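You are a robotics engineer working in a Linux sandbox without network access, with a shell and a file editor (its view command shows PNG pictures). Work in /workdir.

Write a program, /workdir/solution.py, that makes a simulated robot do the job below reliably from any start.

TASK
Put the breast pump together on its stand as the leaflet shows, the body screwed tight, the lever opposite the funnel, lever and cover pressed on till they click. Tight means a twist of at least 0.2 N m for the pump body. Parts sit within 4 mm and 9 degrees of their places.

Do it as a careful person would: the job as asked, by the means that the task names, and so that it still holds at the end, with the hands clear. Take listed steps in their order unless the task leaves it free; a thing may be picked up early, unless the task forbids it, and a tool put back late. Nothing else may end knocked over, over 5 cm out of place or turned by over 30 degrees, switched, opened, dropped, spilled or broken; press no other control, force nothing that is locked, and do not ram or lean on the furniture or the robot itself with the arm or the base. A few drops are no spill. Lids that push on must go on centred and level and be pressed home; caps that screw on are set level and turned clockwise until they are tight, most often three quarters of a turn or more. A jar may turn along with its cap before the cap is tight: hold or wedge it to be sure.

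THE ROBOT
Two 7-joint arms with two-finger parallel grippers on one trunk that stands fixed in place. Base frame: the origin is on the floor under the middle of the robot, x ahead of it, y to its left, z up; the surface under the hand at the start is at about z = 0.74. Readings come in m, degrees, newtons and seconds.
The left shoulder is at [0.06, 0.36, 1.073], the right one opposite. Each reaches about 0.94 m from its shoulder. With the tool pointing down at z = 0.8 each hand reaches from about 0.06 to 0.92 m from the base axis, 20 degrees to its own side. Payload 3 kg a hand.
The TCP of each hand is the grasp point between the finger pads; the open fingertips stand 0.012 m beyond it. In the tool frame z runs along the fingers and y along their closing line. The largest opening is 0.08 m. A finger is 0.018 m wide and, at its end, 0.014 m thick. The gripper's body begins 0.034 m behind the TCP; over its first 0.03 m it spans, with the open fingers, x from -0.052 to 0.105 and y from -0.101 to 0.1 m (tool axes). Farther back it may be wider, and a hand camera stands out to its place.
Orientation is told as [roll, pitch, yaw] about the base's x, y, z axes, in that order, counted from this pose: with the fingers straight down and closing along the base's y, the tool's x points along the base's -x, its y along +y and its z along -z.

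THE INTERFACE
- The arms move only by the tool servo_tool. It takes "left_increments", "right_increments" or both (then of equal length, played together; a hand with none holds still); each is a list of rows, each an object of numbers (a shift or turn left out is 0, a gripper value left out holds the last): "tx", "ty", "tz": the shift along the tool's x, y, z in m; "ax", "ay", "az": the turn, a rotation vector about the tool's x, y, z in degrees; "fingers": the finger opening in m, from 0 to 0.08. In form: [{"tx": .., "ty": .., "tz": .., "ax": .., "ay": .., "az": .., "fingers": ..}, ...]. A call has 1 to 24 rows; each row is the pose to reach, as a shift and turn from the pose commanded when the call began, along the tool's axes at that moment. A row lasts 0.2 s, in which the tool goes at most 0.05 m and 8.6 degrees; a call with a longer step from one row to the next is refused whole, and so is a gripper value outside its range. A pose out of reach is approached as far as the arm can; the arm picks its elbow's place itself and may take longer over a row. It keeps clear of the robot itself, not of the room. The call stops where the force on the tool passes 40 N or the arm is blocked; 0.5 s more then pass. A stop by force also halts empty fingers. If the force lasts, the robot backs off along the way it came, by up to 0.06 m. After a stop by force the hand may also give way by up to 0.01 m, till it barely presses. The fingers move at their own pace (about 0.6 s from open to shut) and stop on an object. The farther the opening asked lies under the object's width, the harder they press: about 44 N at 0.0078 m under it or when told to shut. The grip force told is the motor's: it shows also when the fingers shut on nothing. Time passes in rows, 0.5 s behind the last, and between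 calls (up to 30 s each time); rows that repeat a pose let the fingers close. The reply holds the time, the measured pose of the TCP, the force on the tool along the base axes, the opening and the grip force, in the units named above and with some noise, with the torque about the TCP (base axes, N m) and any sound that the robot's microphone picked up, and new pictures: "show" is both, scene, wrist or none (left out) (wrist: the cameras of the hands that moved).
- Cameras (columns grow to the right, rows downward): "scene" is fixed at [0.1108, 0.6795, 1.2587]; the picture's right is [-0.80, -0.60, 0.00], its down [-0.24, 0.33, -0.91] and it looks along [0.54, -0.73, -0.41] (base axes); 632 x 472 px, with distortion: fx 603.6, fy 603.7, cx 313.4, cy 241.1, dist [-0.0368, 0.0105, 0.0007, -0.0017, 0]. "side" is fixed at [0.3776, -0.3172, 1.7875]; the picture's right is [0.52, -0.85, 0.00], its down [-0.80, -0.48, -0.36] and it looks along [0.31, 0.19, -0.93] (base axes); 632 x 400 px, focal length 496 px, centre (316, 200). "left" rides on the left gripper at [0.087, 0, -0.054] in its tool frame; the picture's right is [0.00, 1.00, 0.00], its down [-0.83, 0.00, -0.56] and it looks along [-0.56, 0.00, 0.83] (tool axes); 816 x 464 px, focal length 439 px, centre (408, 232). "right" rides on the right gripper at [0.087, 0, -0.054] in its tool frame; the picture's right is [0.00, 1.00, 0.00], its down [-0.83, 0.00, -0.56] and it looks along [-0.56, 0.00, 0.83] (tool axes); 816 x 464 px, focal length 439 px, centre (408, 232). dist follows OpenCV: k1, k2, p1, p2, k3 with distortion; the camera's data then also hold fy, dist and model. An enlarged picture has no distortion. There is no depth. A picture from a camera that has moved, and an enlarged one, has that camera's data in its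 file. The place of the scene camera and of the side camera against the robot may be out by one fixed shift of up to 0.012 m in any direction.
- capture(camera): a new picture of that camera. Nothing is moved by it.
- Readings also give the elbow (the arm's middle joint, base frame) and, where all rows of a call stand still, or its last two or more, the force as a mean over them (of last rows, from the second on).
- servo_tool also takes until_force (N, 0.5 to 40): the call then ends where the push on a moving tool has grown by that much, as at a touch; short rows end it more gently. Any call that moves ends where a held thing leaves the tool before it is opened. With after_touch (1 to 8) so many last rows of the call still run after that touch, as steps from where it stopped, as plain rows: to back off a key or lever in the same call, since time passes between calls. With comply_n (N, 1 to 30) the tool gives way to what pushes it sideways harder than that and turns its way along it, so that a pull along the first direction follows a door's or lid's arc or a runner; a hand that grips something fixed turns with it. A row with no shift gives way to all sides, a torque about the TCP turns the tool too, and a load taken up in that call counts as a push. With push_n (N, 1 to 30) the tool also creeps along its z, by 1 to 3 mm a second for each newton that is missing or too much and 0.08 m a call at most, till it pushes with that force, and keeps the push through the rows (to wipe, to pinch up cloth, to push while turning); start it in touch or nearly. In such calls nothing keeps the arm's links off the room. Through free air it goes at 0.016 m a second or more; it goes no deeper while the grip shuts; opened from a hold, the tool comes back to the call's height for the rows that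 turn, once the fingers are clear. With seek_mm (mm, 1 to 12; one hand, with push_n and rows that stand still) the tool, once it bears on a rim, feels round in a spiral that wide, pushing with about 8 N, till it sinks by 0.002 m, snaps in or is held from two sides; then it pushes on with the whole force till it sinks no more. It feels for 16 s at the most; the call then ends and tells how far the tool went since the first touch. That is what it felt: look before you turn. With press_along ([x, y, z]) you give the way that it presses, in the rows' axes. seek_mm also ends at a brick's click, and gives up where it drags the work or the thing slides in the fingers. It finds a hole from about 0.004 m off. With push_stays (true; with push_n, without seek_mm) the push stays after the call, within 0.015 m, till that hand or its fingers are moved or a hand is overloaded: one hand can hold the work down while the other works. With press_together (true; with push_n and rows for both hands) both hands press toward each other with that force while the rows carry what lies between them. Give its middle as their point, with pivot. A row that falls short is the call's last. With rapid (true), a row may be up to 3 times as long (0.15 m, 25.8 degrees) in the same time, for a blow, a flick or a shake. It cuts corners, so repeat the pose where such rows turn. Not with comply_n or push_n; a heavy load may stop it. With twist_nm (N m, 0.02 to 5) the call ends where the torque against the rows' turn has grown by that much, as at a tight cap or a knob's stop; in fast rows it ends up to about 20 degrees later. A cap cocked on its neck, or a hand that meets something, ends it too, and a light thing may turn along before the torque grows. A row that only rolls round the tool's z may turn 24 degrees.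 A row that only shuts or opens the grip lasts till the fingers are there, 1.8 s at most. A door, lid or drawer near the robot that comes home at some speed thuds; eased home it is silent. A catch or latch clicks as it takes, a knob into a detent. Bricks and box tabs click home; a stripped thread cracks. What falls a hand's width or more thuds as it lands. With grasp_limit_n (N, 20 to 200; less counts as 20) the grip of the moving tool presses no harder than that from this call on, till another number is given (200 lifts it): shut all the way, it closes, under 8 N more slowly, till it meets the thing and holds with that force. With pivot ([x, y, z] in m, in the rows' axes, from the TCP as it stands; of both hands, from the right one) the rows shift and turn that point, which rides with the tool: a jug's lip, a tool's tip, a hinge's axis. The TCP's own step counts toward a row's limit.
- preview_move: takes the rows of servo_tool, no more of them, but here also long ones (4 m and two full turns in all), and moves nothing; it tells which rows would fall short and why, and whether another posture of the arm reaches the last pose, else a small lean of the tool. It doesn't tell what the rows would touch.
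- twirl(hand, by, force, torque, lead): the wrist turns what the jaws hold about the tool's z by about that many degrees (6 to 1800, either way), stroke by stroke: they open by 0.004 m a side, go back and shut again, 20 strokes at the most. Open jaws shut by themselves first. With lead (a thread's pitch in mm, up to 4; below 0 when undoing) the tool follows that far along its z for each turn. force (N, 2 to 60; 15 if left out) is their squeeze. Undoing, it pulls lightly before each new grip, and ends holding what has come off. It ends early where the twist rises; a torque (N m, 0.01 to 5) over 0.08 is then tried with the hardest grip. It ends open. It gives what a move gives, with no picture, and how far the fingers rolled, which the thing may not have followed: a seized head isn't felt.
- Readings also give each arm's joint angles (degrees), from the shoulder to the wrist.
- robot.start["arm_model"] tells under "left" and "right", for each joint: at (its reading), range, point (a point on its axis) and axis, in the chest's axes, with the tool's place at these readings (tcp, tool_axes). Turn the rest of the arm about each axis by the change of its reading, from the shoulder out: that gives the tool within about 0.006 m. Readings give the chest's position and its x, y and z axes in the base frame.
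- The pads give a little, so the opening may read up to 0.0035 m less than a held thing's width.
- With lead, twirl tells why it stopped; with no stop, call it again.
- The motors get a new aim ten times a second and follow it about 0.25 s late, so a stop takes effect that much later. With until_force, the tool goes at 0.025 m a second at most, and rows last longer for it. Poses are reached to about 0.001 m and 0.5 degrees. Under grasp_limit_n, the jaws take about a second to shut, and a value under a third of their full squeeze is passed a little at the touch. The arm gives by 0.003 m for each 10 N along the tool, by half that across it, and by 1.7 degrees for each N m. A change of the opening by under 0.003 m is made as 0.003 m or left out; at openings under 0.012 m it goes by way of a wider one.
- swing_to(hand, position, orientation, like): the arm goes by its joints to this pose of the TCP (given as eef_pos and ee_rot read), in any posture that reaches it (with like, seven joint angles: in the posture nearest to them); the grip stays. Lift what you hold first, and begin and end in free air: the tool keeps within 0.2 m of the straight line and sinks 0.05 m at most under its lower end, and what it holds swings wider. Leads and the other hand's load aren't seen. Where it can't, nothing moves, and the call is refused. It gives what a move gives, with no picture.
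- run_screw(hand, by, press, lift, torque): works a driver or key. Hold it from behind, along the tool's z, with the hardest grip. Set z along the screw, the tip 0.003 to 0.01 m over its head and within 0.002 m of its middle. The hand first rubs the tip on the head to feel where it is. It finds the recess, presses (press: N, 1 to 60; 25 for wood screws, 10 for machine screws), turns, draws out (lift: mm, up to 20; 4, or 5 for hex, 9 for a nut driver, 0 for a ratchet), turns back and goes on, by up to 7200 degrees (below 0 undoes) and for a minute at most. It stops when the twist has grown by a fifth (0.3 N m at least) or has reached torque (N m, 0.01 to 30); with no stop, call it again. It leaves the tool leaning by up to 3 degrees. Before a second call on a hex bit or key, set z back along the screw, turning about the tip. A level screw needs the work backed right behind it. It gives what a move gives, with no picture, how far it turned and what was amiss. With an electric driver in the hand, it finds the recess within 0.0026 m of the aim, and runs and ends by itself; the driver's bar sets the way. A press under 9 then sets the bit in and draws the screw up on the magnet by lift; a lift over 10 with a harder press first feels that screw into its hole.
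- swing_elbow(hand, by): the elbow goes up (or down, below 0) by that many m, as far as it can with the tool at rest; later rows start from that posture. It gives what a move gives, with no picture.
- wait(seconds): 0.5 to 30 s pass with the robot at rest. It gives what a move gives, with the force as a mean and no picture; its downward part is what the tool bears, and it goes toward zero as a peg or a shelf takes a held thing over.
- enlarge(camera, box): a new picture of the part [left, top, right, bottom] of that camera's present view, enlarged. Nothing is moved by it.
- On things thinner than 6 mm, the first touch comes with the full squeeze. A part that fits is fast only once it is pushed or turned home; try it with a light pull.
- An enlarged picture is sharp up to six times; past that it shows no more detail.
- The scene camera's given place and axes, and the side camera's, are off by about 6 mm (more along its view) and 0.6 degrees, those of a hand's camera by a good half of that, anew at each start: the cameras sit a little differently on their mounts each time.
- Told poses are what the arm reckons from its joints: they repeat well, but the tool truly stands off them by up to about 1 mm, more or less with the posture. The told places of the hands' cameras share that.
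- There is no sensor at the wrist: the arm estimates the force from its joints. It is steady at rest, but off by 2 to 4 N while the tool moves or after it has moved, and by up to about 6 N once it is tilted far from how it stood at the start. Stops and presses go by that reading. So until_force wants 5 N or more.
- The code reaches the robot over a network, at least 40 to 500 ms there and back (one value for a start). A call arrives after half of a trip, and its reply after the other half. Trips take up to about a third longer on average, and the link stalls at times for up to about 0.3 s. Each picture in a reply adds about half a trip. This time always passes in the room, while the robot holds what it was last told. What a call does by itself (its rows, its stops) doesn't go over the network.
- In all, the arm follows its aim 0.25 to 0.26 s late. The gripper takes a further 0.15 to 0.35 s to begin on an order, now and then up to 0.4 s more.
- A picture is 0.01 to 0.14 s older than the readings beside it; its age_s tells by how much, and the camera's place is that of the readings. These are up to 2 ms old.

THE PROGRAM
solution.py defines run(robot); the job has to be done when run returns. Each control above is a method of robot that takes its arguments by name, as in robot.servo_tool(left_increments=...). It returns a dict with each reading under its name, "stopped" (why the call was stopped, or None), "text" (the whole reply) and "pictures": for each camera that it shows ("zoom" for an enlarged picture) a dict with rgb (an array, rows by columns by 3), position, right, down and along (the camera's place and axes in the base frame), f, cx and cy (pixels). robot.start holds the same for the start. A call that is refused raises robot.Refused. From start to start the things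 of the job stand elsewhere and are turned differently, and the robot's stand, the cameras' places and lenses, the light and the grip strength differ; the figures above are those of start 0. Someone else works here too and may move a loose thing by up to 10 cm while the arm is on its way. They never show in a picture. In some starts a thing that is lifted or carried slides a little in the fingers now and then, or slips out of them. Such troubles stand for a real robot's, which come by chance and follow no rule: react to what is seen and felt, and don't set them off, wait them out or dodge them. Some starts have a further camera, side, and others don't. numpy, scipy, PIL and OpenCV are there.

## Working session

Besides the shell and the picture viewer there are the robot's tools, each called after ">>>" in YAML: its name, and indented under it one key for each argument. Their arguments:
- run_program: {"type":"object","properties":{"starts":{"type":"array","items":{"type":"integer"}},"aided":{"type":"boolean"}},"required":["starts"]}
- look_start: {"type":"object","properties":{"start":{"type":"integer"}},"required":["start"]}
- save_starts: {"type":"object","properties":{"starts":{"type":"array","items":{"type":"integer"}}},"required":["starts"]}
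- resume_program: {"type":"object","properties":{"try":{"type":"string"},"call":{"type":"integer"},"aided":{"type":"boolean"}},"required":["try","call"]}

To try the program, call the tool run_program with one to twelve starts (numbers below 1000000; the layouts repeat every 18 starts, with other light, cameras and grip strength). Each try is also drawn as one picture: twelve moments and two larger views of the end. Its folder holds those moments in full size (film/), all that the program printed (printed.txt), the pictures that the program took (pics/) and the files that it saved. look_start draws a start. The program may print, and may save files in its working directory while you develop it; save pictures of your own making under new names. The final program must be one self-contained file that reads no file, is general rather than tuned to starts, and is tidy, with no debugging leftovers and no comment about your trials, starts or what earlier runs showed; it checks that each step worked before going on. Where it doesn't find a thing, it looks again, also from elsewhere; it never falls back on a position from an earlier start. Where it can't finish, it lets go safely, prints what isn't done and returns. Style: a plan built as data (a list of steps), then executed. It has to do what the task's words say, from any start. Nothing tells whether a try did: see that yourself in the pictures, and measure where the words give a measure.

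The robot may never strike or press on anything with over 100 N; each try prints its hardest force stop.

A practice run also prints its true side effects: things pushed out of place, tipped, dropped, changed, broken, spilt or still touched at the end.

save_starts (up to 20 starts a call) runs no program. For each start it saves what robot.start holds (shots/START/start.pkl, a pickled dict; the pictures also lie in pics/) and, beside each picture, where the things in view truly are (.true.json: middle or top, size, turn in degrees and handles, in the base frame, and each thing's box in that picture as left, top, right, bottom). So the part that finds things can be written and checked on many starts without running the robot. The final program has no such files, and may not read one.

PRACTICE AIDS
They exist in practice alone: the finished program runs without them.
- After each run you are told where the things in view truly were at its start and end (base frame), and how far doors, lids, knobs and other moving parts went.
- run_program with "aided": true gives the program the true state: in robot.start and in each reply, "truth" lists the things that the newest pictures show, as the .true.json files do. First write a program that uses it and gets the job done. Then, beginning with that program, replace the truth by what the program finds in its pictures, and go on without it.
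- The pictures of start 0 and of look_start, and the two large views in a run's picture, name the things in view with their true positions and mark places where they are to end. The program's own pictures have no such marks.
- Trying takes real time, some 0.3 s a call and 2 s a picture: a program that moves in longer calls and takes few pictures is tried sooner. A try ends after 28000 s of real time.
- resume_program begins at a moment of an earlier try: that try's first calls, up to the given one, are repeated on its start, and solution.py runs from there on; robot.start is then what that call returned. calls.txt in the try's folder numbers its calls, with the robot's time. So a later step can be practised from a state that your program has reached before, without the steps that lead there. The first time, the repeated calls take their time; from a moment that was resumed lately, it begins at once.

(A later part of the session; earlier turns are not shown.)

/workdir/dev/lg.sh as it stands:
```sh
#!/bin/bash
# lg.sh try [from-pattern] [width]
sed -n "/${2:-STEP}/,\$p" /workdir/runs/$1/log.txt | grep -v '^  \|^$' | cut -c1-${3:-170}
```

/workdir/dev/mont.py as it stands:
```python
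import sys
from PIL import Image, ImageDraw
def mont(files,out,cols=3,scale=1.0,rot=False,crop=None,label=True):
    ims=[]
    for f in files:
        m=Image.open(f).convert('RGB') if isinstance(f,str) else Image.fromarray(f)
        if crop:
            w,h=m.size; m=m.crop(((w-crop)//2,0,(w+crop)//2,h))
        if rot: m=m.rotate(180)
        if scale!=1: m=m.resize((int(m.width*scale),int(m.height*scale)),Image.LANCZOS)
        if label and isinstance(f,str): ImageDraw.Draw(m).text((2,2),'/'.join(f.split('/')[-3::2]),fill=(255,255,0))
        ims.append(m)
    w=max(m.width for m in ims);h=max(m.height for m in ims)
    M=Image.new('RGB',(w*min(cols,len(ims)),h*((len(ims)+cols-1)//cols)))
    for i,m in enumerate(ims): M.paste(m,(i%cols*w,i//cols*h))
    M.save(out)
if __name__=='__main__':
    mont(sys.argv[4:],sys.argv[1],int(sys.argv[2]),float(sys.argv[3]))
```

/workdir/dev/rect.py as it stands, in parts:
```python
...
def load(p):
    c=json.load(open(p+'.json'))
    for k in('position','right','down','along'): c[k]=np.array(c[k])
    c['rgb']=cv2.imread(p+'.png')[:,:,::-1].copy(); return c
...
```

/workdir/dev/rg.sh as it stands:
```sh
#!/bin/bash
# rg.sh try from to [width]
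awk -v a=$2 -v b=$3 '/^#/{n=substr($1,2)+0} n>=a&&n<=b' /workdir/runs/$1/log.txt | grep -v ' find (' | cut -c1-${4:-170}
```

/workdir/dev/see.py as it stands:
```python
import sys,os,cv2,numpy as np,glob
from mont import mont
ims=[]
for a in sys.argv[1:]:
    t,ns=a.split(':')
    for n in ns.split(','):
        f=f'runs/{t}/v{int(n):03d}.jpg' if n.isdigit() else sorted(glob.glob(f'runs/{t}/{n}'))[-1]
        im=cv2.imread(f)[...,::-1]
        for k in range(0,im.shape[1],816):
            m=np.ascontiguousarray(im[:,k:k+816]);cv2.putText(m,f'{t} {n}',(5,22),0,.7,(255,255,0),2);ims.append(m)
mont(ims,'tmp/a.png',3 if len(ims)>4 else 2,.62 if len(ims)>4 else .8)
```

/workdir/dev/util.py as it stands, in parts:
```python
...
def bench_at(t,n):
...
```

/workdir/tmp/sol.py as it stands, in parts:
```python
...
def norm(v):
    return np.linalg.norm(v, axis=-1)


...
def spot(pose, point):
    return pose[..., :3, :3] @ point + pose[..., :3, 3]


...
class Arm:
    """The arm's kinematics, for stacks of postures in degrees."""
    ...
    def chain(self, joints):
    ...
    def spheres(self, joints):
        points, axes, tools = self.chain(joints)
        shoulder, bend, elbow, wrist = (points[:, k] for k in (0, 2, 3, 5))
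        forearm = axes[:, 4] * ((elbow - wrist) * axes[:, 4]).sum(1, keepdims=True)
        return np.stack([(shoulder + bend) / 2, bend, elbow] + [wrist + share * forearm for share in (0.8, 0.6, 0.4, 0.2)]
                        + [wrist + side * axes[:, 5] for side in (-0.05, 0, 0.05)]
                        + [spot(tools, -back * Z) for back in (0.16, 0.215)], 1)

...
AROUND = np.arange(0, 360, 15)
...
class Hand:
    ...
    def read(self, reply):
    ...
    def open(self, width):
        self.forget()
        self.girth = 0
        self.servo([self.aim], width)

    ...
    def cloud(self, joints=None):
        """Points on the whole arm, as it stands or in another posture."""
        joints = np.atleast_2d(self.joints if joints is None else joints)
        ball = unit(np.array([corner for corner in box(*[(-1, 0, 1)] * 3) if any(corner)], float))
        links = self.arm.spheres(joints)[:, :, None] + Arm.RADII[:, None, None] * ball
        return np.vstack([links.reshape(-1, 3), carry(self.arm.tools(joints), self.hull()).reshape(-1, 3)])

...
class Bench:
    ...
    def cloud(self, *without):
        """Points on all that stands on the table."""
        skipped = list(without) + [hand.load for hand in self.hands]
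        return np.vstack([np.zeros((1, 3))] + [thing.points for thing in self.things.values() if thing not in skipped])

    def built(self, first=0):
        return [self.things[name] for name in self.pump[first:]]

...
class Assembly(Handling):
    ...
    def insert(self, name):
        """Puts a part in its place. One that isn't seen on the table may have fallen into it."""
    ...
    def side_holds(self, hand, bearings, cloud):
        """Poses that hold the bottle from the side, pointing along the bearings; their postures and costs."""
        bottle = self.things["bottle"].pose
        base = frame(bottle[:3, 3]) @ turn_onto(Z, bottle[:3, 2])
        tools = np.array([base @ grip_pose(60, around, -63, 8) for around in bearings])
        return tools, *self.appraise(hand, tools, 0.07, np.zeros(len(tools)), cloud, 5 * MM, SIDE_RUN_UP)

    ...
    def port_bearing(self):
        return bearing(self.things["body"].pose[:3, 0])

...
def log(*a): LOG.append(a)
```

```bash
cd /workdir; dev/rg.sh 028_start35 250 470 210 | grep -v "line up\|in hand\|push\|inspect\|stroke\|survey\|measure" | sed -n '/face/p;/STEP insert funnel/,$p'; echo;  dev/lg.sh 028_start24 'STEP face' 200 | grep  "face\|brace\|SETBACK\|TEXT\|STEP\|lost" | head -40
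```

```text
#374 536s STEP insert funnel 0
#374 536s fetch funnel left 1.04 0.0558 [-0 0 65] [0 -0 -1] (0.606 inf)
#382 548s grip 54.4 55.8 [0.13 -0.41 -0.49] 31.2
#388 557s brace right -249 1.86
#393 564s TEXT servo_tool right hand out of reach, approached as far as the arm can: row 5 (row 5: the arm would meet the other arm; short by 0.006 m and 0.0 degrees)
#393 564s SETBACK the right hand met something on its way to a part
#398 568s TEXT servo_tool left hand out of reach, approached as far as the arm can: row 1 (row 1: the arm would meet the other arm; short by 0.006 m and 0.0 degrees)
#399 569s TEXT servo_tool left hand out of reach, approached as far as the arm can: row 1 (row 1: the arm would meet the other arm; short by 0.02 m and 0.0 degrees)
#399 569s STEP insert funnel 1
#403 576s brace right -249 1.86
#408 585s TEXT servo_tool right hand out of reach, approached as far as the arm can: row 4 (row 4: the arm would meet the other arm; short by 0.004 m and 0.0 degrees)
#408 585s SETBACK the right hand met something on its way to a part
#413 590s TEXT servo_tool left hand out of reach, approached as far as the arm can: row 2 (row 2: the arm would meet the other arm; short by 0.009 m and 0.0 degrees)
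#414 591s TEXT servo_tool left hand out of reach, approached as far as the arm can: row 1 (row 1: the arm would meet the other arm; short by 0.02 m and 0.0 degrees)
#414 591s aside 0.273 [0.58 0.03 0.74]
#415 594s TEXT servo_tool left hand out of reach, approached as far as the arm can: row 2 (row 2: the arm would meet the other arm; short by 0.027 m and 7.0 degrees)
#415 594s SETBACK the left arm was stopped: out of reach
#420 599s TEXT servo_tool left hand out of reach, approached as far as the arm can: row 1 (row 1: the arm would meet the other arm; short by 0.004 m and 0.0 degrees)
#421 600s TEXT servo_tool left hand out of reach, approached as far as the arm can: row 1 (row 1: the arm would meet the other arm; short by 0.02 m and 0.0 degrees)
#421 600s STEP insert funnel 3
#425 608s brace right -249 1.86
#429 615s TEXT servo_tool right hand out of reach, approached as far as the arm can: row 4 (row 4: the arm would meet the other arm; short by 0.012 m and 0.0 degrees)
#429 615s SETBACK the right arm was stopped: out of reach
#434 620s TEXT servo_tool left hand out of reach, approached as far as the arm can: row 1 (row 1: the arm would meet the other arm; short by 0.005 m and 0.0 degrees)
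#435 621s TEXT servo_tool left hand out of reach, approached as far as the arm can: row 1 (row 1: the arm would meet the other arm; short by 0.02 m and 0.0 degrees)
#435 621s aside 0.268 [0.58 0.03 0.74]

#279 404s STEP face body 0
#279 404s face 3.41 left 215 -105
#292 425s STEP insert diaphragm 0
#326 466s STEP insert stem 0
#355 498s STEP insert lever 0
#398 567s TEXT servo_tool heard: snap
#404 572s STEP insert funnel 0
#418 596s brace right -236 2.82
#443 628s STEP insert cushion 0
#458 654s brace right -235 2.79
#460 656s TEXT servo_tool right hand out of reach, approached as far as the arm can: row 3 (row 3: the arm would meet the other arm; short by 0.017 m and 3.0 degrees)
#460 656s SETBACK the right arm was stopped: out of reach
#462 657s TEXT servo_tool right hand out of reach, approached as far as the arm can: row 1 (row 1: the arm would meet the other arm; short by 0.007 m and 0.0 degrees)
#463 658s TEXT servo_tool right hand out of reach, approached as far as the arm can: row 1 (row 1: the arm would meet the other arm; short by 0.02 m and 0.0 degrees)
#465 660s TEXT servo_tool left hand out of reach, approached as far as the arm can: row 1 (row 1: the arm would meet the other arm; short by 0.007 m and 0.0 degrees)
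#466 661s TEXT servo_tool left hand out of reach, approached as far as the arm can: row 1 (row 1: the arm would meet the other arm; short by 0.02 m and 0.0 degrees)
#466 661s STEP insert cushion 1
#470 668s brace right -235 2.79
#474 676s TEXT servo_tool right hand out of reach, approached as far as the arm can: row 3 (row 3: the arm would meet the other arm; short by 0.004 m and 0.0 degrees)
#474 676s SETBACK the right arm was stopped: out of reach
#477 679s TEXT servo_tool right hand out of reach, approached as far as the arm can: row 1 (row 1: the arm would meet the other arm; short by 0.019 m and 0.0 degrees)
#479 681s TEXT servo_tool left hand out of reach, approached as far as the arm can: row 1 (row 1: the arm would meet the other arm; short by 0.01 m and 0.0 degrees)
#480 682s TEXT servo_tool left hand out of reach, approached as far as the arm can: row 1 (row 1: the arm would meet the other arm; short by 0.02 m and 0.0 degrees)
#519 734s STEP insert cushion 2
#526 746s TEXT servo_tool stopped in row 1 (left hand): the force on the tool passed its limit at 40 N (the readings are from after the stop); the commanded pose is now the measured one
#533 756s brace right -235 2.79
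#560 803s brace right -235 3.05
#573 823s TEXT servo_tool left hand out of reach, approached as far as the arm can: row 2 (row 2: the arm would meet the other arm; short by 0.007 m and 0.0 degrees)
#580 830s STEP insert cover 0
#596 859s brace right -249 inf
#596 859s SETBACK there is no room to hold the bottle
#602 866s TEXT servo_tool left hand out of reach, approached as far as the arm can: row 1 (row 1: the arm would meet the other arm; short by 0.02 m and 0.0 degrees)
#602 866s STEP insert cover 1
#604 869s brace right -249 inf
#604 869s SETBACK there is no room to hold the bottle
#610 876s TEXT servo_tool left hand out of reach, approached as far as the arm can: row 1 (row 1: the arm would meet the other arm; short by 0.02 m and 0.0 degrees)
#651 932s STEP insert cover 2
#665 967s brace right -239 3.33
#672 977s lost 0.175 v672.jpg
#672 977s SETBACK the pump isn't where it was
```

```bash
cd /workdir; cat > dev/t25.py <<'E'
from util import *
import re,os
def segd(a0,a1,b0,b1):
    s=np.linspace(0,1,25)[:,None]; A=a0+s*(a1-a0);B=b0+s*(b1-b0); D=norm(A[:,None]-B); return D.min()
def segs(h):
    p,ax,T=h.arm.chain(h.joints[None]); p=p[0];T=T[0]
    return [(p[0],p[3]),(p[3],p[5]),(p[5],p[6]),(p[6],spot(T,-.1*Z)),(spot(T,-.1*Z),T[:3,3])]
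rows=[]
for d in sorted(glob.glob('runs/02[458]_*')):
    t=d[5:]
    if not os.path.exists(d+'/states.pkl'): continue
    hit={int(m) for m in re.findall(r'#(\d+) .*would meet the other',open(d+'/log.txt').read())}
    st,S=pickle.load(open(d+'/states.pkl','rb')); j=bench_at(t,max(S)); last=None
    for n in S:
        q=np.array([h['joints'] for h in S[n]['hands']])
        if last is not None and abs(q-last).max()<2 and n not in hit: continue
        last=q
        for h,dd in zip(j.hands,S[n]['hands']): h.joints,h.tool,h.width,h.load=dd['joints'],dd['tool'],dd['width'],None
        a,b=(h.arm.spheres(h.joints[None])[0] for h in j.hands); G=norm(a[:,None]-b)-Arm.RADII-Arm.RADII[:,None]
        if G.min()<.1 or n in hit:
            D=np.array([[segd(*u,*v) for v in segs(j.hands[1])] for u in segs(j.hands[0])])
            g=cKDTree(j.hands[0].cloud()).query(j.hands[1].cloud())[0].min()
            rows.append((t,n,n in hit,G,D,g,q,[h.arm for h in j.hands]))
pickle.dump(rows,open('tmp/near.pkl','wb'))
def show(r): print(r[0],r[1],r[2],'gap %.0f'%(r[3].min()*1000),*np.unravel_index(r[3].argmin(),r[3].shape),'seg %.0f'%(r[4].min()*1000),*np.unravel_index(r[4].argmin(),(5,5)),'cloud %.0f'%(r[5]*1000))
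for r in [r for r in rows if r[2]][::3]: show(r)
print(len(rows))
seen=set()
for r in sorted([r for r in rows if not r[2]],key=lambda r:r[4].min()):
    k=(r[0],r[4].argmin())
    if k not in seen and len(seen)<25: seen.add(k); show(r)
E
python3 dev/t25.py
```

```text
028_start24 460 True gap 21 11 0 seg 154 1 0 cloud 37
028_start24 465 True gap 22 11 0 seg 154 1 0 cloud 38
028_start24 477 True gap 22 11 0 seg 154 1 0 cloud 38
028_start24 573 True gap 20 11 0 seg 143 1 0 cloud 31
028_start24 679 True gap 27 11 0 seg 169 1 0 cloud 28
028_start28 548 True gap 45 11 2 seg 152 2 1 cloud 9
028_start35 399 True gap 34 11 0 seg 204 2 0 cloud 46
028_start35 414 True gap 34 11 0 seg 204 2 0 cloud 46
028_start35 421 True gap 39 11 0 seg 211 2 0 cloud 50
028_start35 435 True gap 32 11 0 seg 204 2 0 cloud 43
028_start35 498 True gap 68 11 0 seg 203 1 0 cloud 82
028_start35 565 True gap 66 11 0 seg 228 2 0 cloud 74
028_start35 574 True gap 48 11 0 seg 216 2 0 cloud 55
503
028_start31 497 False gap 16 5 11 seg 75 4 4 cloud 15
028_start30 252 False gap 58 10 6 seg 77 4 4 cloud 27
028_start28 288 False gap 49 7 10 seg 78 4 4 cloud 15
028_start32 258 False gap 56 7 10 seg 78 4 4 cloud 15
025_start1 315 False gap 44 10 6 seg 78 4 4 cloud 16
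025_start2 243 False gap 56 6 10 seg 78 4 4 cloud 37
028_start27 249 False gap 46 7 10 seg 78 4 4 cloud 12
028_start24 271 False gap 68 7 10 seg 80 4 4 cloud 33
028_start22 241 False gap 41 5 9 seg 80 4 4 cloud 9
025_start3 301 False gap 52 7 10 seg 80 4 4 cloud 13
025_start5 242 False gap 45 10 6 seg 80 4 4 cloud 15
025_start11 300 False gap 53 5 11 seg 81 4 4 cloud 32
025_start4 315 False gap 52 7 10 seg 81 4 4 cloud 15
025_start0 240 False gap 48 10 9 seg 81 4 4 cloud 16
028_start26 225 False gap 47 7 10 seg 81 4 4 cloud 17
028_start35 228 False gap 47 10 6 seg 81 4 4 cloud 10
028_start25 292 False gap 63 10 9 seg 81 4 4 cloud 19
028_start33 246 False gap 61 7 10 seg 82 4 4 cloud 11
028_start22 571 False gap 85 9 10 seg 130 2 4 cloud 10
028_start32 303 False gap 99 7 9 seg 145 4 3 cloud 63
028_start28 377 False gap 94 7 9 seg 145 4 3 cloud 63
028_start32 157 False gap 86 11 9 seg 145 3 4 cloud 60
028_start24 436 False gap 20 11 0 seg 145 3 1 cloud 28
028_start22 288 False gap 97 7 9 seg 146 4 2 cloud 66
028_start33 454 False gap 70 10 5 seg 146 4 2 cloud 13
```

```bash
cd /workdir; dev/lg.sh 028_start31 'STEP screw' 200 | grep -v "find\|survey\|stroke\|grip" | head -60; dev/rg.sh 028_start28 170 260 | grep "screw\|brace"; python3 - <<'E'
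import sys; sys.path.insert(0,'dev')
from util import *
for t,n in (('028_start28',224),('028_start31',266),('028_start24',596),('028_start35',388)):
    j=bench_at(t,n); print(t,j.things['stand'].centre,j.things['post'].centre,j.port_bearing())
    for h in j.hands:
        for cl in (j.cloud(*j.built()),np.zeros((1,3))): print(' '.join('%d:%.1f'%(a,c) for a,c in zip(AROUND,j.side_holds(h,AROUND,cl)[2]) if c<99))
E
```

```text
#209 292s STEP screw body 0
#209 292s screw 3.01 right 105 676
#215 304s review body 0.693 0.353 [6.2 0.8 1.4] 1 v215.jpg
#227 328s review body 0.654 0.589 [5.1 0.7 1.9] 1 v227.jpg
#239 351s review body 0.689 0.439 [3.9 0.7 1.8] 1 v239.jpg
#251 374s review body 0.63 0.577 [2.5 0.5 1.9] 1 v251.jpg
#263 396s review body 0.73 0.407 [1.5 0.8 1.9] 1 v263.jpg
#266 402s brace right 105 inf
#266 402s SETBACK there is no room to hold the bottle
#303 448s STEP screw body 1
#303 448s screw 4.54 right 0 119
#308 463s review body 0.717 0.421 [1.5 0.9 1.9] 1 v308.jpg
#320 487s review body 0.644 0.565 [-0.5 0.6 2.2] 1 v320.jpg
#332 510s review body 0.679 0.403 [-1.7 0.6 2.2] 1 v332.jpg
#343 526s review body 0.706 0.47 [-2.5 1.4 3] 1 v343.jpg
#346 532s brace right 0 3.91
#346 532s SETBACK no clear way for the right arm
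#383 584s STEP screw body 2
#383 584s screw 3.07 left 180 0
#388 598s review body 0.665 0.377 [-2.2 0.9 2.7] 1 v388.jpg
#399 616s review body 0.635 0.338 [-3.5 1 1.9] 0.997 v399.jpg
#402 622s brace left 180 2.39
#408 635s TEXT servo_tool stopped in row 4 (right hand): the torque grew by the amount asked; the commanded pose is now the measured one
#408 635s tighten 1 [0.2 -0.2 1.8] [0.05 0.11 -0.14] [-0.4 -0.46 0.36]
#409 636s TEXT servo_tool stopped in row 4 (right hand): the torque grew by the amount asked; the commanded pose is now the measured one
#409 636s tighten 2 [0.3 -0.2 4] [-0.01 -0.05 -0.09] [-0.16 -0.24 0.27]
#410 638s TEXT servo_tool stopped in row 4 (right hand): the torque grew by the amount asked; the commanded pose is now the measured one
#410 638s tighten 3 [0.4 -0.1 7.1] [0.3 0.13 -0.17] [-0.43 -0.26 0.34]
#416 645s watch left 0.558 [0.55 0.1 1.07] [0.1 -20.8 -150.1]
#420 649s review body 0.67 0.5 [-2.1 0.3 0.5] 0.999 v420.jpg
#420 649s SETBACK the body hasn't gone down its thread
#458 701s STEP screw body 3
#458 701s screw 2.75 left 180 0
#463 715s review body 0.61 0.637 [-1.7 0.3 0.8] 1 v463.jpg
#476 741s review body 0.621 0.21 [-4.3 1.3 0.9] 1 v476.jpg
#487 756s review body 0.632 0.128 [-5.4 2.3 0.7] 0.998 v487.jpg
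#490 763s brace left 180 2.23
#496 776s TEXT servo_tool stopped in row 4 (right hand): the torque grew by the amount asked; the commanded pose is now the measured one
#496 776s tighten 1 [0 -0.2 1.32] [0.15 0.39 -0.09] [-0.25 -0.43 0.07]
#497 777s TEXT servo_tool stopped in row 4 (right hand): the torque grew by the amount asked; the commanded pose is now the measured one
#497 777s tighten 2 [0.1 0 3.4] [-0.05 0.19 -0.24] [-0.28 -0.21 0.45]
#498 779s TEXT servo_tool stopped in row 4 (right hand): the torque grew by the amount asked; the commanded pose is now the measured one
#498 779s tighten 3 [0.2 0.1 5.8] [-0.13 0 -0.25] [-0.32 -0.09 0.47]
#504 786s watch left 0.551 [0.55 0.1 1.07] [0.1 -20.8 -150.1]
#508 790s review body 0.673 0.281 [-4.7 1.4 2] 0.999 v508.jpg
#508 790s SETBACK the body hasn't gone down its thread
#546 843s STEP screw body 4
#546 843s screw 2.46 right 105 0
#551 860s review body 0.714 0.258 [-4.5 1.4 2.1] 1 v551.jpg
#562 875s review body 0.728 0.218 [-4.8 2 2.6] 1 v562.jpg
#565 881s brace right 105 2.08
#571 894s TEXT servo_tool stopped in row 4 (left hand): the torque grew by the amount asked; the commanded pose is now the measured one
#571 894s tighten 1 [0.1 -0.1 2.7] [-0.42 0.04 -0.14] [0.12 -0.23 0]
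#572 896s TEXT servo_tool stopped in row 4 (left hand): the torque grew by the amount asked; the commanded pose is now the measured one
#572 896s tighten 2 [0.2 0 4.7] [-0.18 -0.02 -0.01] [-0.17 -0.03 0]
#573 897s TEXT servo_tool stopped in row 4 (left hand): the torque grew by the amount asked; the commanded pose is now the measured one
#573 897s tighten 3 [0.3 0.1 6.8] [-0.21 0.06 -0.09] [-0.21 -0.06 0]
#579 905s watch right 0.564 [0.52 -0.13 1.07] [0.1 -20.9 134.9]
#583 909s review body 0.708 0.259 [-4.1 1.3 2] 1 v583.jpg
#583 909s SETBACK the body hasn't gone down its thread
#224 325s brace right 135 inf
028_start28 [0.59 0.07 0.76] [ 0.75 -0.28  0.79] -179.5469265366774
0:6.3 210:3.8 225:2.9 300:4.2 315:6.5
0:5.4 210:2.9 225:1.6 240:1.5 255:1.6 270:1.9 285:2.4 300:3.3 315:5.2
15:6.8
15:6.0
028_start31 [0.38 0.   0.76] [ 0.69 -0.07  0.79] 151.01747741902653
0:4.5 240:5.3 270:4.8 285:5.0 330:6.0 345:4.7
0:4.5 240:2.1 255:2.4 270:3.1 285:4.2 330:6.0 345:4.7
0:4.2 15:4.6 30:6.2 75:4.6 240:6.2
0:4.2 15:4.6 30:6.2 75:4.6 240:3.0 255:3.2
028_start24 [ 0.5  -0.12  0.76] [ 0.67 -0.23  0.79] -149.45159648067525
210:2.0 225:0.9 240:1.0 255:1.4 270:1.9 285:2.9
210:1.2 225:0.9 240:1.0 255:1.4 270:1.9 285:2.9
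0:4.6 165:2.7 180:3.6 195:3.3 225:2.5 240:2.8 330:3.4 345:3.7
0:4.6 135:1.7 150:1.4 165:1.4 180:1.6 195:2.3 225:2.5 240:2.8 330:3.4 345:3.7
028_start35 [ 0.44 -0.13  0.76] [ 0.69 -0.17  0.79] -159.31138991154776
195:3.0 210:2.7 225:1.8 240:2.0 255:2.5 270:3.1 285:4.3 330:5.8
195:2.2 210:1.7 225:1.8 240:2.0 255:2.5 270:3.1 285:4.3 330:5.8
0:5.1 60:4.6 75:3.3 90:2.5 105:2.0 120:2.5 135:2.5 150:2.4 195:2.8 210:3.0 225:2.3 240:2.7 255:3.2 270:3.7 315:4.1 330:4.1 345:4.3
0:5.1 60:4.6 75:3.3 90:2.5 105:2.0 120:1.7 135:1.6 150:1.5 165:1.6 180:1.7 195:1.9 210:2.1 225:2.3 240:2.7 255:3.2 270:3.7 315:4.1 330:4.1 345:4.3
```

```bash
cd /workdir; dev/rg.sh 028_start33 430 490 200 | grep -v "find\|survey\|stroke\|grip\|in hand"; grep -h "review cushion" runs/02[58]*/log.txt | cut -c1-80; rm -f tmp/a.png; python3 dev/see.py 028_start33:489
```

```text
#434 624s inspect 0.868 [709.9 205.3 762.4] v434.jpg
#443 639s brace right -249 2.65
#450 649s measure 0.665 0.632 pump [1.23 0.12 -0.11] [-0.4 -0.14 -0.05] 0.291 hold [0.1 -0.04 0.87] v450.jpg
#450 649s line up [-0.8 1.1 -11.4] [0.1 -0.59 -0]
#452 651s measure 0.661 0.667 pump [0.13 0.2 -0.32] [0.01 0.04 -0.23] 0.397 hold [-0 -0.28 -0.28] v452.jpg
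#452 651s line up [0.17 0.64 0.93] [0.18 0.06 0]
#454 656s push 0.77 0 give -0.424 [-0.7 -1 0] 46.1
#455 658s push 2.87 0.329 give 0.973 [-2 -0.8 1.9] 47.4
#456 659s push 4.31 0.408 give 1.93 [-2.9 -1.4 2.8] 47.4
#456 659s pushed 0 [-0.91 0.35 0.23]
#458 660s measure 0.75 0.631 pump [0 0.39 -0.88] [-0.61 0.3 -0.22] 0.989 hold [1.7 0.3 -0.8] v458.jpg
#458 660s seen [0.4 2.1 1.3]
#464 669s watch right 0.574 [0.68 -0.23 1.02] [0 -40.8 120]
#468 671s review cushion 0.532 0.713 [1.1 3.5 0.4] 0.148 v468.jpg
#470 675s brace right -249 2.71
#476 686s push 1.03 0 give -0.0505 [-0.6 -0.38 0.77] 36.5
#477 687s push 0.587 2.26 give -0.00608 [-0.22 -0.5 0.46] 36.5
#478 688s push 0.926 4.03 give 0.668 [-0.25 -0.11 1.12] 36.5
#479 690s push 3.7 5.9 give 1.13 [-2.5 0.1 3] 36.5
#480 691s push 6.04 5.88 give 2.57 [-4 0.4 5] 36.5
#485 697s watch right 0.55 [0.68 -0.23 1.02] [0 -40.8 120]
#489 700s review cushion 0.568 0.701 [-0.2 5.3 6.7] 0.0709 v489.jpg
#489 700s SETBACK the cushion doesn't sit right
#550 726s review cushion 0.816 0.631 [0.4 0.3 1.9] 0.0214 v550.jpg
#539 922s review cushion 0.746 0.589 [0.3 0.2 2.5] 0.0163 v539.jpg
#532 762s review cushion 0.8 0.637 [1.1 1.44 0.63] 0.0278 v532.jpg
#557 694s review cushion 0.77 0.622 [0.4 0.3 1.8] 0.028 v557.jpg
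#534 711s review cushion 0.771 0.703 [0.2 0.1 1.9] 0.0147 v534.jpg
#506 695s review cushion 0.73 0.584 [0.3 0.4 1.9] 0.0242 v506.jpg
#494 708s review cushion 0.642 0.668 [0.6 2.6 4] 0.0513 v494.jpg
#515 738s review cushion 0.869 0.682 [0.2 0.4 1.6] 0.00341 v515.jpg
#558 798s review cushion 0.72 0.433 [2.4 0.7 3.7] 0.131 v558.jpg
#580 830s review cushion 0.528 0.552 [1 1.7 1.4] 0.15 v580.jpg
#471 720s review cushion 0.786 0.643 [0.3 0.3 1.6] 0.0279 v471.jpg
#512 738s review cushion 0.67 0.738 [0.1 0.6 1.6] 0.0022 v512.jpg
#460 602s review cushion 0.571 0.51 [0.4 0.4 2] 0.0434 v460.jpg
#488 683s review cushion 0.679 0.626 [0.11 0.34 1.29] 0.0302 v488.jpg
#468 671s review cushion 0.532 0.713 [1.1 3.5 0.4] 0.148 v468.jpg
#489 700s review cushion 0.568 0.701 [-0.2 5.3 6.7] 0.0709 v489.jpg
```

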